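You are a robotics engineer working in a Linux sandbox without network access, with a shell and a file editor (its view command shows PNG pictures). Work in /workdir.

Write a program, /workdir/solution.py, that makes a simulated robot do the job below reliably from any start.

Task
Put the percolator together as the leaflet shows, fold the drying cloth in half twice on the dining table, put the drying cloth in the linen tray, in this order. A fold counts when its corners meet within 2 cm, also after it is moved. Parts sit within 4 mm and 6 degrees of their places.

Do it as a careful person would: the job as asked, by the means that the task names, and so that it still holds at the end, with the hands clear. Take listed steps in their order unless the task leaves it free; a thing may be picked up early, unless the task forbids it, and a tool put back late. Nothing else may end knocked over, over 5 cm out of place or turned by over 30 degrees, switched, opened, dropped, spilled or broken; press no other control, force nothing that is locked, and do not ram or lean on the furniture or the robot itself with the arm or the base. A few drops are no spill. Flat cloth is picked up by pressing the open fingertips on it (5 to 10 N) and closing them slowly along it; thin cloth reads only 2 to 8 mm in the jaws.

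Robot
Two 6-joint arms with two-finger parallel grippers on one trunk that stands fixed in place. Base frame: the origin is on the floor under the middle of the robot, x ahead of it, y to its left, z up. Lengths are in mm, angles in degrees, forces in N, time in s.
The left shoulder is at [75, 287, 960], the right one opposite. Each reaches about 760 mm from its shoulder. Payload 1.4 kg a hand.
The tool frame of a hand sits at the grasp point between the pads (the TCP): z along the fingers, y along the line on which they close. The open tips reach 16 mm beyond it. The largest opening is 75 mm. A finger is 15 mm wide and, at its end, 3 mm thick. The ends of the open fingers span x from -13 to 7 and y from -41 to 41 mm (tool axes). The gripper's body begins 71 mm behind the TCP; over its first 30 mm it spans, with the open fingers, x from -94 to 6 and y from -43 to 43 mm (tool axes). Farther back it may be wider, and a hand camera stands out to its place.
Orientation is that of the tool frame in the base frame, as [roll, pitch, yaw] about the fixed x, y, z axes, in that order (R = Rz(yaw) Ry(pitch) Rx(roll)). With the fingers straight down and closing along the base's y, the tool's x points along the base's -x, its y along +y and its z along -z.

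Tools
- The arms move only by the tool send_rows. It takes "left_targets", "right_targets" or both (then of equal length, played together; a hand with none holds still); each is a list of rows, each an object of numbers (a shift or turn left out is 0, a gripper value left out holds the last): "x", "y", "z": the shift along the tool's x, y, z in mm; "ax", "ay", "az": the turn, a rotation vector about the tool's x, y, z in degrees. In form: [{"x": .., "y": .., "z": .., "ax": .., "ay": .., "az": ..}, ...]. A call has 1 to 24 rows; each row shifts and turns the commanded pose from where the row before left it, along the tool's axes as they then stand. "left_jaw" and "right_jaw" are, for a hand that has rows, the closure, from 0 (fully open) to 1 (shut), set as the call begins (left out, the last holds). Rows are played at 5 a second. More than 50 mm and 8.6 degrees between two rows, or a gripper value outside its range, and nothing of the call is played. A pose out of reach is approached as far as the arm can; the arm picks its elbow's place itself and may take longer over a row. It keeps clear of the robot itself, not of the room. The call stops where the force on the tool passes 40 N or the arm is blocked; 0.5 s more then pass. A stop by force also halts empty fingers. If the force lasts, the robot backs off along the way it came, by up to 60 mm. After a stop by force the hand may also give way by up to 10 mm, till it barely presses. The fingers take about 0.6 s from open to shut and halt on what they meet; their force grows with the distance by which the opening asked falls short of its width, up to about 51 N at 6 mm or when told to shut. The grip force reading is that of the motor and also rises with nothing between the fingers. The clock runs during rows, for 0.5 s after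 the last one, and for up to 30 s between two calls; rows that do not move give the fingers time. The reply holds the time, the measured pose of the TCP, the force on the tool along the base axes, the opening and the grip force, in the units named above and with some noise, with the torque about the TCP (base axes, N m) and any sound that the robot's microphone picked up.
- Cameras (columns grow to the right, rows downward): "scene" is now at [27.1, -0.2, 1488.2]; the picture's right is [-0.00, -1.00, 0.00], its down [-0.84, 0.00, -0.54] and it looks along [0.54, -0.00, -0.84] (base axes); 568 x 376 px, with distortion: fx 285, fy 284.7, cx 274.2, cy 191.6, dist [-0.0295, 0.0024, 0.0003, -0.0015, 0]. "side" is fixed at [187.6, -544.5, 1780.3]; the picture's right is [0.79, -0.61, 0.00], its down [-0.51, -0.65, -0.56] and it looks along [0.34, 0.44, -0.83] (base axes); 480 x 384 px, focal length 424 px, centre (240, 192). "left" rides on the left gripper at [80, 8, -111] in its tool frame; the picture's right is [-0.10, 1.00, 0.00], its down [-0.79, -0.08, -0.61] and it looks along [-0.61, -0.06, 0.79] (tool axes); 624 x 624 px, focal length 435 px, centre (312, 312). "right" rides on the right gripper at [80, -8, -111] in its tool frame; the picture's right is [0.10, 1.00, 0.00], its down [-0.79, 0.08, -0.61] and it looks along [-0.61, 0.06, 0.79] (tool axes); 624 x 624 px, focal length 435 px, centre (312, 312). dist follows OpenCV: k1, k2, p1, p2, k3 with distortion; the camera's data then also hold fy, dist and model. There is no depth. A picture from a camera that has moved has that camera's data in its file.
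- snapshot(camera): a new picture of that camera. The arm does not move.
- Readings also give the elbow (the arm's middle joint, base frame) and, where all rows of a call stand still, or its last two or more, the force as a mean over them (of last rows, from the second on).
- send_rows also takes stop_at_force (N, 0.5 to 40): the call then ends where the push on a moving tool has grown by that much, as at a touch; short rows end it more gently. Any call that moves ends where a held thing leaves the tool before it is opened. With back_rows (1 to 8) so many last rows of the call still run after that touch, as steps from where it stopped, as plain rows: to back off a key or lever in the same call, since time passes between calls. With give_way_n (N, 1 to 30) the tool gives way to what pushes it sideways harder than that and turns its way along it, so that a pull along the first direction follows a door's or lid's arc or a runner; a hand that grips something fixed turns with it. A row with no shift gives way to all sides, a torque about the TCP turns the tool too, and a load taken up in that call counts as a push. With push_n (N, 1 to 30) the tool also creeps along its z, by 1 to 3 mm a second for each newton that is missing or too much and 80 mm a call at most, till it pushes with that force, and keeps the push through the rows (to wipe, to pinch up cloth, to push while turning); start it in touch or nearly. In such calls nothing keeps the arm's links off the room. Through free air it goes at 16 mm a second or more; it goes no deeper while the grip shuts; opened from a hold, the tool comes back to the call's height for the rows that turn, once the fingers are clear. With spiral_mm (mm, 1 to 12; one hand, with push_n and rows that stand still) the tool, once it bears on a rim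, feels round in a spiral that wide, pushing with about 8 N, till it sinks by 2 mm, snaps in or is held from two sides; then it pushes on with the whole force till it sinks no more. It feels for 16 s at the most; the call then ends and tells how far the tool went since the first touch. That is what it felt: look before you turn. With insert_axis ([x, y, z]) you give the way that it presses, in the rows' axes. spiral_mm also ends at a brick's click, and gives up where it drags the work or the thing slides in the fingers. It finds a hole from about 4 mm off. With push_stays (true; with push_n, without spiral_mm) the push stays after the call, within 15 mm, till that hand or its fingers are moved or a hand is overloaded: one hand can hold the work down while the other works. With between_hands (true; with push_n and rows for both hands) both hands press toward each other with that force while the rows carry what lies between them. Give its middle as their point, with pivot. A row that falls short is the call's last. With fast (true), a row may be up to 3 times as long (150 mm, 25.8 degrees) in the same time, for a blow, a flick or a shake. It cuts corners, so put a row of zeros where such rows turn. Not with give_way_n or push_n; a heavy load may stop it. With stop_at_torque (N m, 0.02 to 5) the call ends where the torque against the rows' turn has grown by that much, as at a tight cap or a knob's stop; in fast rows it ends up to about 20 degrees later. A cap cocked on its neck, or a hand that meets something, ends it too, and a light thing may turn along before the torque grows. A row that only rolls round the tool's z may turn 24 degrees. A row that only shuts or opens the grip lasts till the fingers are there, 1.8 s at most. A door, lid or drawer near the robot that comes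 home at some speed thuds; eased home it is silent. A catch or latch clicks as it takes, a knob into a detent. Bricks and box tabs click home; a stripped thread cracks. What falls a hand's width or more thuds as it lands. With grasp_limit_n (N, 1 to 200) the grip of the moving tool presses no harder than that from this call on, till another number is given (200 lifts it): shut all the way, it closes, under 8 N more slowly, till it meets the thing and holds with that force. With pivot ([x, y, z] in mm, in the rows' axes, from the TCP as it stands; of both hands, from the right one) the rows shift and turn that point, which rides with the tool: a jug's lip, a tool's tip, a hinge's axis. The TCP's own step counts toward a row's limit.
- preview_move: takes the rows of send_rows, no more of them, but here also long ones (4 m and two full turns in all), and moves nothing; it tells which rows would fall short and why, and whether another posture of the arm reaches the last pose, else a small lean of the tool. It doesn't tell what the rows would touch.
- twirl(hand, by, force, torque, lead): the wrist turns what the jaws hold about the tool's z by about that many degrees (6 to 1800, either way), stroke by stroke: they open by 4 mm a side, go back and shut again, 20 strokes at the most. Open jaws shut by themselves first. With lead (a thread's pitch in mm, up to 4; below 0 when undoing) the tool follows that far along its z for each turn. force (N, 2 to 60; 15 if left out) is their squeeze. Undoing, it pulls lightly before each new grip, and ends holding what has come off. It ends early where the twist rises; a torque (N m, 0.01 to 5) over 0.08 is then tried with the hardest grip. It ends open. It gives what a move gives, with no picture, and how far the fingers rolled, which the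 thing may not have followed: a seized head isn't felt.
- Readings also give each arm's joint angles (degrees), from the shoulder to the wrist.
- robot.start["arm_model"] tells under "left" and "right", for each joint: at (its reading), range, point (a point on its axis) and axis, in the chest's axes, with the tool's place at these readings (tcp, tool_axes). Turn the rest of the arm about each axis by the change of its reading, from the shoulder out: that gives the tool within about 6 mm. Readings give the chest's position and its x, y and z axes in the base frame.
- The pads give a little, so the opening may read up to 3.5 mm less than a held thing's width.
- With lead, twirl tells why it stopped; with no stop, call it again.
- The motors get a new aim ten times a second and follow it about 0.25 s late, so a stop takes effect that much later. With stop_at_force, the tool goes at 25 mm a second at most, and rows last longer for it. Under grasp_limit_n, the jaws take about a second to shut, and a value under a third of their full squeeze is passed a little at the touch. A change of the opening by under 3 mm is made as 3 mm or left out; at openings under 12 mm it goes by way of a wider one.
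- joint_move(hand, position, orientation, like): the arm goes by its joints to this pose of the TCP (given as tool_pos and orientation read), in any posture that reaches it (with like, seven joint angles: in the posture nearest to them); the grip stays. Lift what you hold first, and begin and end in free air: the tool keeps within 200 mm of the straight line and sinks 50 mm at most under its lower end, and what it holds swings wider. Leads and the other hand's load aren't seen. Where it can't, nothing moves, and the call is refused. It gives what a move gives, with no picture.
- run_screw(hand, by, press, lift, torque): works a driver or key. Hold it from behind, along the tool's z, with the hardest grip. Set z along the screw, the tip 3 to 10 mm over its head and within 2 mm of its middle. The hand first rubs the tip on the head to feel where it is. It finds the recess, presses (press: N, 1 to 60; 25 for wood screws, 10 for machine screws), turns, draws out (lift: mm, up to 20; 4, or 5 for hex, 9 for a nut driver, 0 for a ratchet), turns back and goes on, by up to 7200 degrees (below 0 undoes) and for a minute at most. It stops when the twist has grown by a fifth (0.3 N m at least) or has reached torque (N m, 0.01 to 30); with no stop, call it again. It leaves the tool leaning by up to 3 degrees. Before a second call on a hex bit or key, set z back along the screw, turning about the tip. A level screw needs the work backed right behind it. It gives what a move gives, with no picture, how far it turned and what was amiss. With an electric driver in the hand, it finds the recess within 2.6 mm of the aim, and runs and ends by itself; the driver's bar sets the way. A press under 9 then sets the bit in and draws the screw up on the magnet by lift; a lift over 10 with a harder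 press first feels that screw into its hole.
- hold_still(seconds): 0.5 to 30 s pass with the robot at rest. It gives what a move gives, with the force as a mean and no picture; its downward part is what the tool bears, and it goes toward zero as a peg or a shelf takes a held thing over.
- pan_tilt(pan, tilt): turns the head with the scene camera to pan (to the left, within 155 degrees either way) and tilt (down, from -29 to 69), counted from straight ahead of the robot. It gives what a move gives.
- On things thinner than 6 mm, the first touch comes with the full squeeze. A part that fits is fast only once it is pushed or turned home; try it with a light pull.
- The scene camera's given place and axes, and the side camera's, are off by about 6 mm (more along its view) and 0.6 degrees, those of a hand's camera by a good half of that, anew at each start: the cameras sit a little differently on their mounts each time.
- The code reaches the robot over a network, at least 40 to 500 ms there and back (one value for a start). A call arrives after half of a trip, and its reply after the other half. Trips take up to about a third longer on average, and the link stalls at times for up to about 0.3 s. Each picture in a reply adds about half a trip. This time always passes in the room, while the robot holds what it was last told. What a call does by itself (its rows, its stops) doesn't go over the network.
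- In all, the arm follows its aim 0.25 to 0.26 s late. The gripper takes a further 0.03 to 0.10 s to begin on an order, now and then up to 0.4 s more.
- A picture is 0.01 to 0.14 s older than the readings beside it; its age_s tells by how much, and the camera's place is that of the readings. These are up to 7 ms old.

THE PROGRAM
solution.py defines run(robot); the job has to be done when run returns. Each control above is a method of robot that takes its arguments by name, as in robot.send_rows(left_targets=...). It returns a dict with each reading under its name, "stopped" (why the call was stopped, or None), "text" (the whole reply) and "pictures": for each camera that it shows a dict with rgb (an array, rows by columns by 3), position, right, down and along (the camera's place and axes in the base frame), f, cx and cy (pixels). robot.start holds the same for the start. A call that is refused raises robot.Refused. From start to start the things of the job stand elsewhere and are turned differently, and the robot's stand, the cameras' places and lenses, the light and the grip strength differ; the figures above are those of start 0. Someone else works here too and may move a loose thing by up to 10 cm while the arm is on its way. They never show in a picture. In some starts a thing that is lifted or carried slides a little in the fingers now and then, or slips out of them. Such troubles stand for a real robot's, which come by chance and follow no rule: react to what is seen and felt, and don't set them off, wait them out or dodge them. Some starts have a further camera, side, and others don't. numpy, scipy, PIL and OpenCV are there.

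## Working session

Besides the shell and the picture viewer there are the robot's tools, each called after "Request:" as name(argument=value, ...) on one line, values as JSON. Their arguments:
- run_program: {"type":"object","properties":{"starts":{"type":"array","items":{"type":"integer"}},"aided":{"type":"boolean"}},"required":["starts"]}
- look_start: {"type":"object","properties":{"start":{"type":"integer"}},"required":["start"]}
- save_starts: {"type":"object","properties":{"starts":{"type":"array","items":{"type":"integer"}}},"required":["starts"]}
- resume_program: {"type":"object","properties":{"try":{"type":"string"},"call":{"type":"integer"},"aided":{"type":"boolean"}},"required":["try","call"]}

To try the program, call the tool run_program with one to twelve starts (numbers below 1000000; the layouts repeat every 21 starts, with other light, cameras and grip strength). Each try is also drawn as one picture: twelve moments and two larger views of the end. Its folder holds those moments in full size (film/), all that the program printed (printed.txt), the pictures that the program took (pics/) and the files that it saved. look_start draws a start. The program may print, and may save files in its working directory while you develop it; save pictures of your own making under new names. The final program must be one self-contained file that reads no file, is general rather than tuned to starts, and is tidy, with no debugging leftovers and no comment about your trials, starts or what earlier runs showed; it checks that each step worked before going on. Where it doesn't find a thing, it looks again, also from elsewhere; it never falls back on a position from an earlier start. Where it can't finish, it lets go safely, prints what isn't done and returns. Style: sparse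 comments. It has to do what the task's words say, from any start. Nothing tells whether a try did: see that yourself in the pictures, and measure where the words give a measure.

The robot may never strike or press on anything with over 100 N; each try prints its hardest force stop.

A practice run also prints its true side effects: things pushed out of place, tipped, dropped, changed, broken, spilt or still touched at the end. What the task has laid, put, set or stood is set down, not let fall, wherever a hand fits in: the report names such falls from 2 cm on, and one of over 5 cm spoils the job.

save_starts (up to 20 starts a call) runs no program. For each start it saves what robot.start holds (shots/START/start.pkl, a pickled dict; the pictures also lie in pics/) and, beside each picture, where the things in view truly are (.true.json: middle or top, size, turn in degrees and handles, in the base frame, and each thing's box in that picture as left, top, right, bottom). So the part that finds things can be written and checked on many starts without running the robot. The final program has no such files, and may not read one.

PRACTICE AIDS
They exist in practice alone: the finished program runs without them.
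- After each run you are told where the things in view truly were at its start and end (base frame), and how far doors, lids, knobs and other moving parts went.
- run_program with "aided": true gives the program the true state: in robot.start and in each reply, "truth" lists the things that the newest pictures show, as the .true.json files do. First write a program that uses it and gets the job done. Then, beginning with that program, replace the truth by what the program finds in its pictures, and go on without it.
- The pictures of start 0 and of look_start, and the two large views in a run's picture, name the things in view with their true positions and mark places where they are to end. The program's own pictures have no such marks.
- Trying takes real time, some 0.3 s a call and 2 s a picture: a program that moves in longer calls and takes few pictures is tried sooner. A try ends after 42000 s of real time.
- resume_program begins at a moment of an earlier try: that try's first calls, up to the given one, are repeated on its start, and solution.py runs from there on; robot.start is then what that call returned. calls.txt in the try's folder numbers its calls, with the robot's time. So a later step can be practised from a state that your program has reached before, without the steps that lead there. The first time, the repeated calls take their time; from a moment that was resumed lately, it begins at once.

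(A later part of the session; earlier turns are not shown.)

View /workdir/pics/m.png

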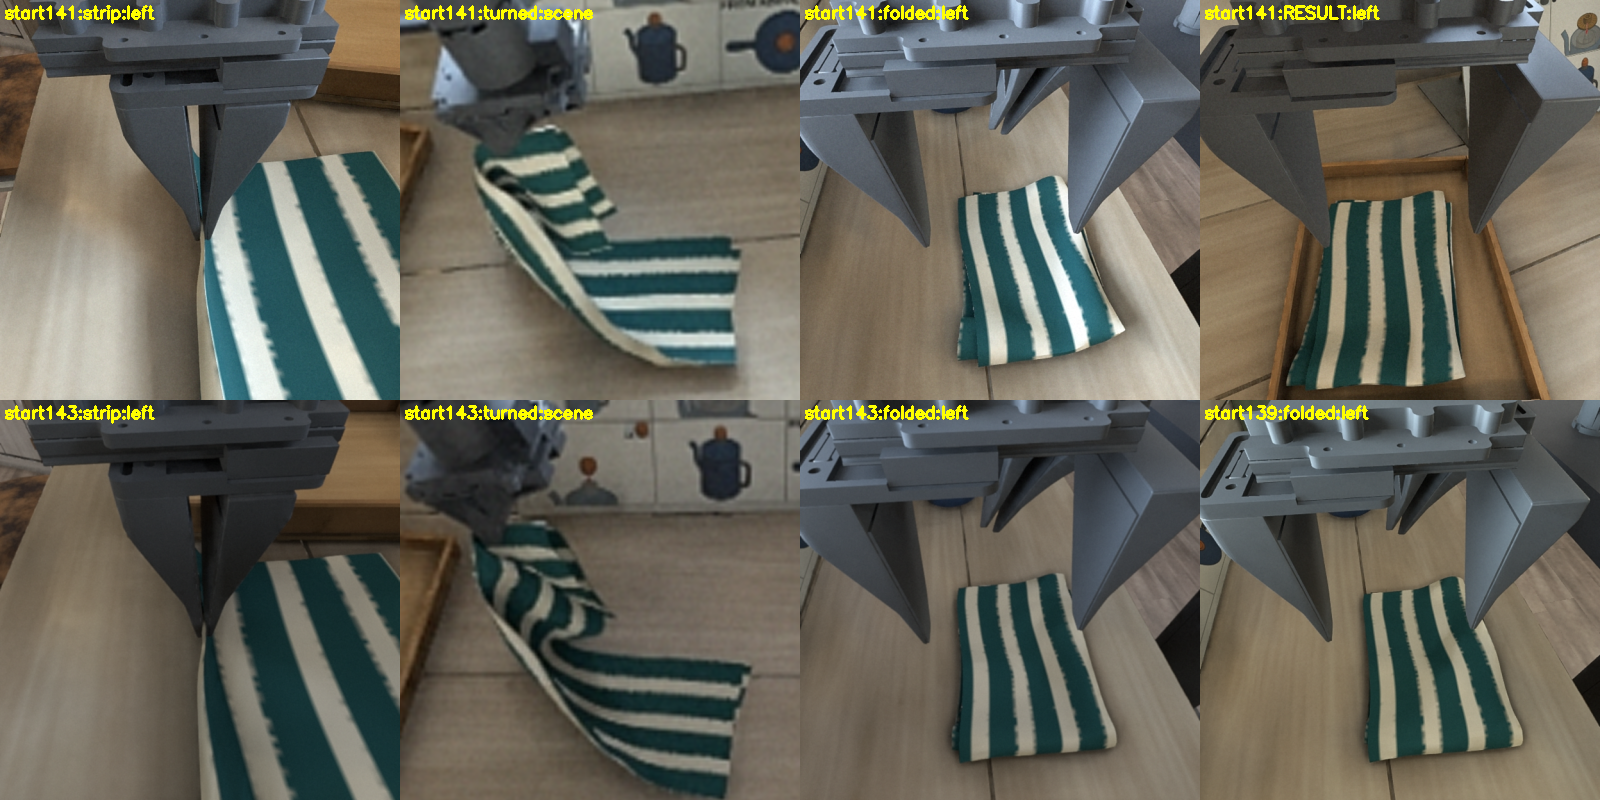

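```bash
cd /workdir && wc -l dev/src/* && cat dev/src/a_core.py dev/src/a_debug.py
```

```text
   252 dev/src/a_core.py
    69 dev/src/a_debug.py
   562 dev/src/b_vision.py
   112 dev/src/c_room.py
   106 dev/src/d_drive.py
   219 dev/src/e_find.py
   305 dev/src/f_assemble.py
   391 dev/src/g_fold.py
    36 dev/src/y_run.py
  2052 total
"""Put the percolator together, fold the drying cloth twice and lay it in the linen tray."""
import contextlib
import itertools
from collections import namedtuple

import cv2
import numpy as np
from scipy.ndimage import distance_transform_edt
from scipy.spatial.transform import Rotation

TABLE = 750.0
EYE = np.eye(3)
UP = EYE[2]
DEG = np.pi / 180
MATCH = 0.5


class Trouble(Exception):
    """A step has failed."""


def rot(vector):
    return Rotation.from_rotvec(np.reshape(vector, (-1, 3))).as_matrix().reshape(np.shape(vector) + (3,))


def rotvec(matrix):
    return Rotation.from_matrix(np.reshape(matrix, (-1, 3, 3))).as_rotvec().reshape(np.shape(matrix)[:-1])


def norm(v):
    return np.linalg.norm(v, axis=-1)


def unit(v):
    return v / (norm(v)[..., None] + 1e-12)


def skew(v):
    return np.cross(EYE, v)


def heading(v):
    return np.arctan2(v[..., 1], v[..., 0]) / DEG


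def level(yaw):
    return np.stack([np.cos(yaw * DEG), np.sin(yaw * DEG), 0.0 * yaw], -1)


def grid(*axes):
    return np.stack(np.meshgrid(*axes, indexing="ij"), -1).astype(float)


def polyline(corners, step):
    corners = np.array(corners, float)
    return np.vstack([np.linspace(a, b, int(norm(b - a) / step) + 2) for a, b in zip(corners, corners[1:])])


def facing(yaw, pitch, spin=0.0):
    """Tool axes with the fingers leaning out from straight down by pitch, toward yaw."""
    turns = [rot(np.multiply.outer(angle, axis) * DEG) for angle, axis in ((yaw, UP), (180.0 - pitch, EYE[1]), (spin, UP))]
    return turns[0] @ turns[1] @ turns[2]


def twists(point, axes):
    """Twists (v, w) of shifts along, and of turns about, three axes through a point."""
    return np.block([[axes, skew(point) @ axes], [np.zeros((3, 3)), axes]])


class Belief:
    """One Gaussian over all that is uncertain: arm errors, camera errors and the places of things."""

    def __init__(self):
        self.mean, self.cov, self.index = np.zeros(0), np.zeros((0, 0)), {}

    def __getitem__(self, name):
        return self.mean[self.index[name]]

    def reset(self, name, mean, spread):
        if name not in self.index:
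            self.index[name] = slice(len(self.mean), len(self.mean) + len(spread))
            self.mean, self.cov = np.pad(self.mean, (0, len(spread))), np.pad(self.cov, (0, len(spread)))
        i = self.index[name]
        self.mean[i] = mean
        self.cov[i, :] = self.cov[:, i] = 0
        self.cov[i, i] = np.diag(np.square(spread))

    def loosen(self, names, spread):
        """Allow for a change that these blocks have all made alike."""
        change = sum(self.place(name, np.diag(spread)) for name in names)
        self.cov = self.cov + change.T @ change

    def place(self, name, block):
        """Widen the derivatives by one block to derivatives by the whole state."""
        whole = np.zeros((len(block), len(self.mean)))
        whole[:, self.index[name]] = block
        return whole

    def save(self):
        return self.mean.copy(), self.cov.copy()

    def restore(self, saved):
        self.mean, self.cov = saved[0].copy(), saved[1].copy()

    def update(self, prior, rows, misses):
        """One Gauss-Newton step from the prior; rows and misses are in standard deviations."""
        mean, cov = prior
        basis, rows = np.linalg.qr(rows)
        misses = basis.T @ misses + rows @ (self.mean - mean)
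        gain = np.linalg.solve(rows @ cov @ rows.T + np.eye(len(rows)), rows @ cov).T
        keep = np.eye(len(mean)) - gain @ rows
        self.mean, self.cov = mean + gain @ misses, keep @ cov @ keep.T + gain @ gain.T


class Arm:
    """Kinematics of one arm, and where its tool truly is."""

    JOINTS = [0, 1, 3, 4, 5, 6]
    MASSES = np.triu(np.tile([1.2, 1.0, 0.4, 0.4, 0.7], (5, 1)))
    ERRORS = np.r_[np.array([0.9, 0.3, 0.35, 4.0, 2.4, 2.2]) * DEG,      # zero points
                   np.array([0.05, 0.04, 0.27, 0.9, 0.5]) * DEG,         # sag per N m
                   np.full(5, 0.15 * DEG),                               # backlash
                   20, 6, 3.5, 0.4 * DEG, 0.6 * DEG,                     # place of the base
                   0.8, 0.8, 0.8,                                        # link lengths
                   4, 4, 4,                                              # drift as the elbow straightens
                   1.2, 1.2, 1.2, np.full(3, 0.3 * DEG)]                 # seat of the hand
    SOFTNESS = np.array([0.7, 0.72, 0.75, 4.8, 4.3, 4.5]) * DEG           # give per N m
    PLAY = np.r_[np.array([0.09, 0.015, 0.025, 0.04, 0.07, 0.04]) * DEG, 0.2, 0.2, 0.2]

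    def __init__(self, side, start, belief):
        self.side, self.belief = side, belief
        self.mirror = 1 if side == "right" else -1
        model, chest = start["arm_model"][side], np.array(start["chest position"])
        self.zero = np.array(model["at"])[self.JOINTS] * DEG
        self.limits = (np.array(model["range"])[self.JOINTS] + [[3, -3], [3, -3], [12, -3], [3, -3], [4, -4], [4, -4]]).T * DEG
        self.points = np.array(model["point"])[self.JOINTS] + chest
        self.axes = unit(np.array(model["axis"])[self.JOINTS])
        self.skews = [skew(axis) for axis in self.axes]
        self.tcp = np.array(model["tcp"]) + chest
        self.tcp_axes = rot(rotvec(np.array(model["tool_axes"]).T))
        self.base = self.points[0]
        self.read(start)
        p, R = picture_pose(start["pictures"][side])
        self.mount = (p - self.p) @ self.R, self.R.T @ R
        self.aim, self.load = (self.p, self.R), None
        belief.reset(side, 0, self.ERRORS)
        belief.reset(side + " play", 0, self.PLAY)
        belief.reset(side + " mount", 0, [4, 3.5, 4.5] + [0.35 * DEG] * 3)
        # Over the middle of the table, the readings are off by degrees but only by a few millimetres.
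        for offset in ([330, 0, 830], [440, 110, 830], [440, -110, 830]):
            chain, (basis, _) = self.errors(self.solve(self.base * [1, 1, 0] + offset, facing(0, 5))[0])
            belief.update(belief.save(), belief.place(side, (basis[:, :3] + np.cross(basis[:, 3:], chain[0])).T / 4), np.zeros(3))
        self.first_doubt = belief.cov[belief.index[side], belief.index[side]].copy()

    def doubt(self):
        """Trust what has been learned about this arm a little less."""
        block = self.belief.index[self.side]
        self.belief.cov[block, block] += 0.1 * self.first_doubt

    def read(self, reply):
        self.p = np.array(reply[self.side + "_tool_pos"])
        self.R = Rotation.from_euler("xyz", reply[self.side + "_orientation"], degrees=True).as_matrix()
        self.q = np.array(reply[self.side + "_joint angles"])[self.JOINTS] * DEG
        self.width = reply[self.side + "_gripper_width"]
        self.force = np.array(reply[self.side + "_ft_force"])
        self.basis = self.errors(self.q)[1]

    def chain(self, q):
        """Tool place, tool axes, joint axes and joint points for a batch of joint angles."""
        R, shift, axes, points = np.broadcast_to(EYE, q.shape[:-1] + (3, 3)), 0, [], []
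        for i, K in enumerate(self.skews):
            axes.append(R @ self.axes[i])
            points.append(R @ self.points[i] + shift)
            angle = (q[..., i] - self.zero[i])[..., None, None]
            R = R @ (EYE + np.sin(angle) * K + (1 - np.cos(angle)) * (K @ K))
            shift = points[-1] - R @ self.points[i]
        return R @ self.tcp + shift, R @ self.tcp_axes, np.stack(axes, -2), np.stack(points, -2)

    def errors(self, q):
        """The chain at these joint angles, and the tool's twists per unit of each arm error and of play."""
        p, R, axes, points = chain = self.chain(q)
        joints = np.concatenate([np.cross(points, axes), axes], -1)
        centres = np.concatenate([(points[..., 1:3, :] + points[..., 2:4, :]) / 2, points[..., 4:, :],
                                  (p + R @ [-40, 0, -90])[..., None, :]], -2)
        levers = self.MASSES @ centres - self.MASSES.sum(1)[:, None] * points[..., 1:, :]
        torque = -0.00981 * np.cross(axes[..., 1:, :], levers)[..., 2:]
        links = unit(np.diff(points[..., 1:5, :], axis=-2)) @ np.eye(3, 6)
        base = np.broadcast_to(twists(self.base, EYE).T, joints.shape)
        drift = np.eye(3, 6) * np.maximum(1.5 - q[..., 2, None, None] / (60 * DEG), 0) ** 3
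        loaded, tool = joints[..., 1:, :], R.swapaxes(-1, -2)
        seat = [tool @ np.eye(3, 6), np.concatenate([np.cross(p[..., None, :], tool), tool], -1)]
        return chain, (np.concatenate([joints, loaded * torque, loaded * np.tanh(torque / 0.05), base[..., :5, :], links, drift, *seat], -2),
                       np.concatenate([joints, base[..., :3, :]], -2))

    def corrected(self, p, R, basis):
        twist = self.belief[self.side] @ basis[0] + self.belief[self.side + " play"] @ basis[1]
        return p + twist[..., :3] + np.cross(twist[..., 3:], p), rot(twist[..., 3:]) @ R

    def pose(self):
        return self.corrected(self.p, self.R, self.basis)

    def tip(self):
        p, R = self.pose()
        return p + 16 * R[:, 2]

    def twist(self):
        return self.belief.place(self.side, self.basis[0].T) + self.belief.place(self.side + " play", self.basis[1].T)

    def true_chain(self, q):
        chain, basis = self.errors(q)
        return self.corrected(*chain[:2], basis) + chain[2:]

    def solve(self, p, R, lever=200.0, chain=None):
        """Joint angles for a batch of true poses, and by how much they miss; a short lever lets the tool lean."""
        p, R = np.broadcast_arrays(np.asarray(p, float)[..., None], R)
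        p = p[..., 0]
        q = np.zeros(p.shape[:-1] + (6,)) + np.array([0, 30, 90, 45, 90, 0]) * DEG
        q[..., 0] = heading(p - 150 * R[..., 2] - self.base) * DEG * self.axes[0, 2]
        for k in range(24):
            p0, R0, axes, points = (chain or self.true_chain)(q) if k > 5 else self.chain(q)
            miss = np.concatenate([p - p0, lever * rotvec(R @ R0.swapaxes(-1, -2))], -1)[..., None]
            if k > 5 and np.abs(miss).max() < 0.03:
                break
            J = np.concatenate([np.cross(axes, p0[..., None, :] - points), lever * axes], -1)
            pull = (J @ miss)[..., 0]
            J = J * ~((q <= self.limits[0]) & (pull < 0) | (q >= self.limits[1]) & (pull > 0))[..., None]
            step = np.linalg.solve(J @ J.swapaxes(-1, -2) + 100 * np.eye(6), J @ miss)[..., 0]
            q = np.clip(q + step / np.maximum(1, np.abs(step).max(-1, keepdims=True) / 0.35), *self.limits)
        return q, norm(miss[..., 0])

    def stance(self, tip, R, chain=None):
        """The pose nearest to these tool axes in which the fingertips reach this place."""
        for _ in range(2):
            R = (chain or self.true_chain)(self.solve(tip - 16 * R[..., 2], R, 25, chain)[0])[1]
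        return tip - 16 * R[..., 2], R

    def lead(self, force):
        """The shift and turn of the command that make the fingertips press with this force where they are."""
        p, R, axes, points = self.chain(self.q)
        led_p, led_R = self.chain(self.q + self.SOFTNESS * (np.cross(axes, self.tip() - points) @ force) / 1000)[:2]
        return led_p - p, led_R @ R.T

    def reading_for(self, p, R):
        """What the readings say when the tool is truly at these poses."""
        chain, basis = self.errors(self.solve(p, R)[0])
        true_p, true_R = self.corrected(*chain[:2], basis)
        return p + chain[0] - true_p, chain[1] @ true_R.swapaxes(-1, -2) @ R


def picture_pose(picture):
    axes = np.array([picture["right"], picture["down"], picture["along"]], float).T
    return np.array(picture["position"], float), rot(rotvec(axes))
np.set_printoptions(suppress=True,precision=2,linewidth=200,legacy='1.25')  #D
_LOG=[None,0,0]  #D
def LOG(*a,level=1):  #D
    if _LOG[0] is None: _LOG[0]=open('log.txt','a')  #D
    print(*[round(float(x),2) if isinstance(x,(float,np.floating)) else (' '.join(str(y) for y in x) if isinstance(x,tuple) else x) for x in a],file=_LOG[0],flush=True)  #D
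def SHOW(job,view,parts,matches):  #D
    im=view.rgb[...,::-1].copy()  #D
    for b in parts:  #D
        if b.known:  #D
            o=Outline(view,b,job.covers(view))  #D
            for x in (o.projected()[0] if len(o.points) else []): cv2.circle(im,tuple(np.int32(x*16)),6,(0,0,255) if (matches.get(b.name) or 0)>MATCH else (255,0,255),-1,shift=4)  #D
    _LOG[1]=_LOG[2]; cv2.imwrite(f'v{_LOG[1]:03d}.jpg',im,[1,92])  #D
    LOG(f'  v{_LOG[1]}',view.name,' '.join(f'{k}:{v:.2f}' for k,v in matches.items() if v is not None))  #D
_T={}  #D
_NAMES={'coffee pot':'pot','pump stem':'stem','copper spring':'spring','coffee filter cup':'cup','spreader plate':'plate','coffee pot lid':'lid','amber knob':'knob','drying cloth':'cloth','linen tray':'tray'}  #D
def NOTE(reply):  #D
    _LOG[2]+=1  #D
    for t in reply.get('truth') or []: _T.setdefault(_NAMES.get(t['name'],t['name']),{}).update(t)  #D
def TRUE(name,ref=None):  #D
    if 'centre' not in _T.get(name,{}) or ref and 'centre' not in _T.get(ref,{}): return ''  #D
    t=_T[name]; return str((np.r_[t['centre'][:2],t['foot_top_z'][0]-750]-(np.r_[_T[ref]['centre'][:2],0] if ref else 0)).tolist())+' tilt '+str(t.get('tilt'))  #D
def _classes():  #D
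    import sys,types  #D
    m=sys.modules['sol']=types.ModuleType('sol')  #D
    for k,v in list(globals().items()):  #D
        if isinstance(v,type) and v.__module__ in(Belief.__module__,'sol',Part.__module__,Trouble.__module__) and v.__module__!='builtins' or isinstance(v,type) and k in('Belief','Arm','Shape','Part','Tray','Cloth','Flat','Leaflet','Fingers','View','Room','Job','Assembler','Folder','Aided','Drag'): setattr(m,k,v)  #D
    for k,v in vars(m).items():  #D
        if isinstance(v,type): v.__module__='sol'  #D
def _dump(obj,path):  #D
    import pickle; _classes(); ids={id(s):n for n,s in SHAPES.items()}  #D
    class P(pickle.Pickler):  #D
        def persistent_id(self,o): return ids.get(id(o))  #D
    P(open(path,'wb')).dump(obj)  #D
def _load(path):  #D
    import pickle; _classes()  #D
    class U(pickle.Unpickler):  #D
        def persistent_load(self,n): return SHAPES[n]  #D
    return U(open(path,'rb')).load()  #D
def KEEP(job,name):  #D
    d={k:v for k,v in vars(job).items() if k not in('robot','reply')}  #D
    if d.get('scene'): d['scene'].maps={}  #D
    _dump((d,_LOG[1:]),f'k{_LOG[2]}_{name}.pkl'); LOG('KEEP',name,'call',_LOG[2])  #D
def STATE(job,camera,picture):  #D
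    d={k:v for k,v in vars(job).items() if k not in('robot','reply','scene')}; _dump((d,camera,{k:v for k,v in picture.items() if k!='rgb'},dict(_T)),f's{_LOG[2]:03d}.pkl')  #D
def AGAIN(cls,robot,path):  #D
    j=cls.__new__(cls); d,_LOG[1:]=_load(path); vars(j).update(d); j.robot=robot  #D
    for n,p in j.parts.items(): p.shape=SHAPES[n]  #D
    for f in j.fingers.values(): f.__init__(f.arm)  #D
    return j  #D
def CORNERS(job,tag,look=True):  #D
    if look: job.view('scene')  #D
    if 'own_corners' not in _T.get('cloth',{}): return  #D
    C=np.array(_T['cloth']['own_corners'],float); D=C[[0,2,3]]-C[1]  #D
    LOG('CORNERS',_LOG[2],tag,'spread',int(max(norm(a-b) for a in C for b in C)+.5),'O',(C[1]+getattr(job,'off',0)-[0,0,750]).round(),'rel',D.astype(int).tolist(),'43',(C[3]-C[2]).astype(int).tolist(),'L',(job.left.tip()-[0,0,750]).round(),job.left.width,'R',(job.right.tip()-[0,0,750]).round(),job.right.width); return C  #D
def PICS(job,tag,*cams,look=True):  #D
    for c in cams: job.view(c)  #D
    return CORNERS(job,tag,look)  #D
_PAR={}  #D
def PAR(name,value): return _PAR.get(name,value)  #D
def NEXTPAR(robot,key=None):  #D
    import json,os  #D
    if key is None:  #D
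        C=[np.mean(t['own_corners'],0) for t in robot.start.get('truth') or [] if t['name']=='drying cloth']  #D
        key=int(np.argmin(norm(np.array(json.load(open('/workdir/dev/layouts.json')))-C[0][:2]))) if C else '*'  #D
    Q=json.load(open('/workdir/dev/queue.json')); q=Q.get(str(key),Q.get('*',[{}]))  #D
    for k in range(999):  #D
        try: os.close(os.open(f'/workdir/dev/taken/{key if str(key) in Q else 0}_{k}',os.O_CREAT|os.O_EXCL)); break  #D
        except FileExistsError: pass  #D
    _PAR.update(Q.get('all',{})); _PAR.update(q[k%len(q)]); LOG('PAR',key,str(_PAR))  #D
```

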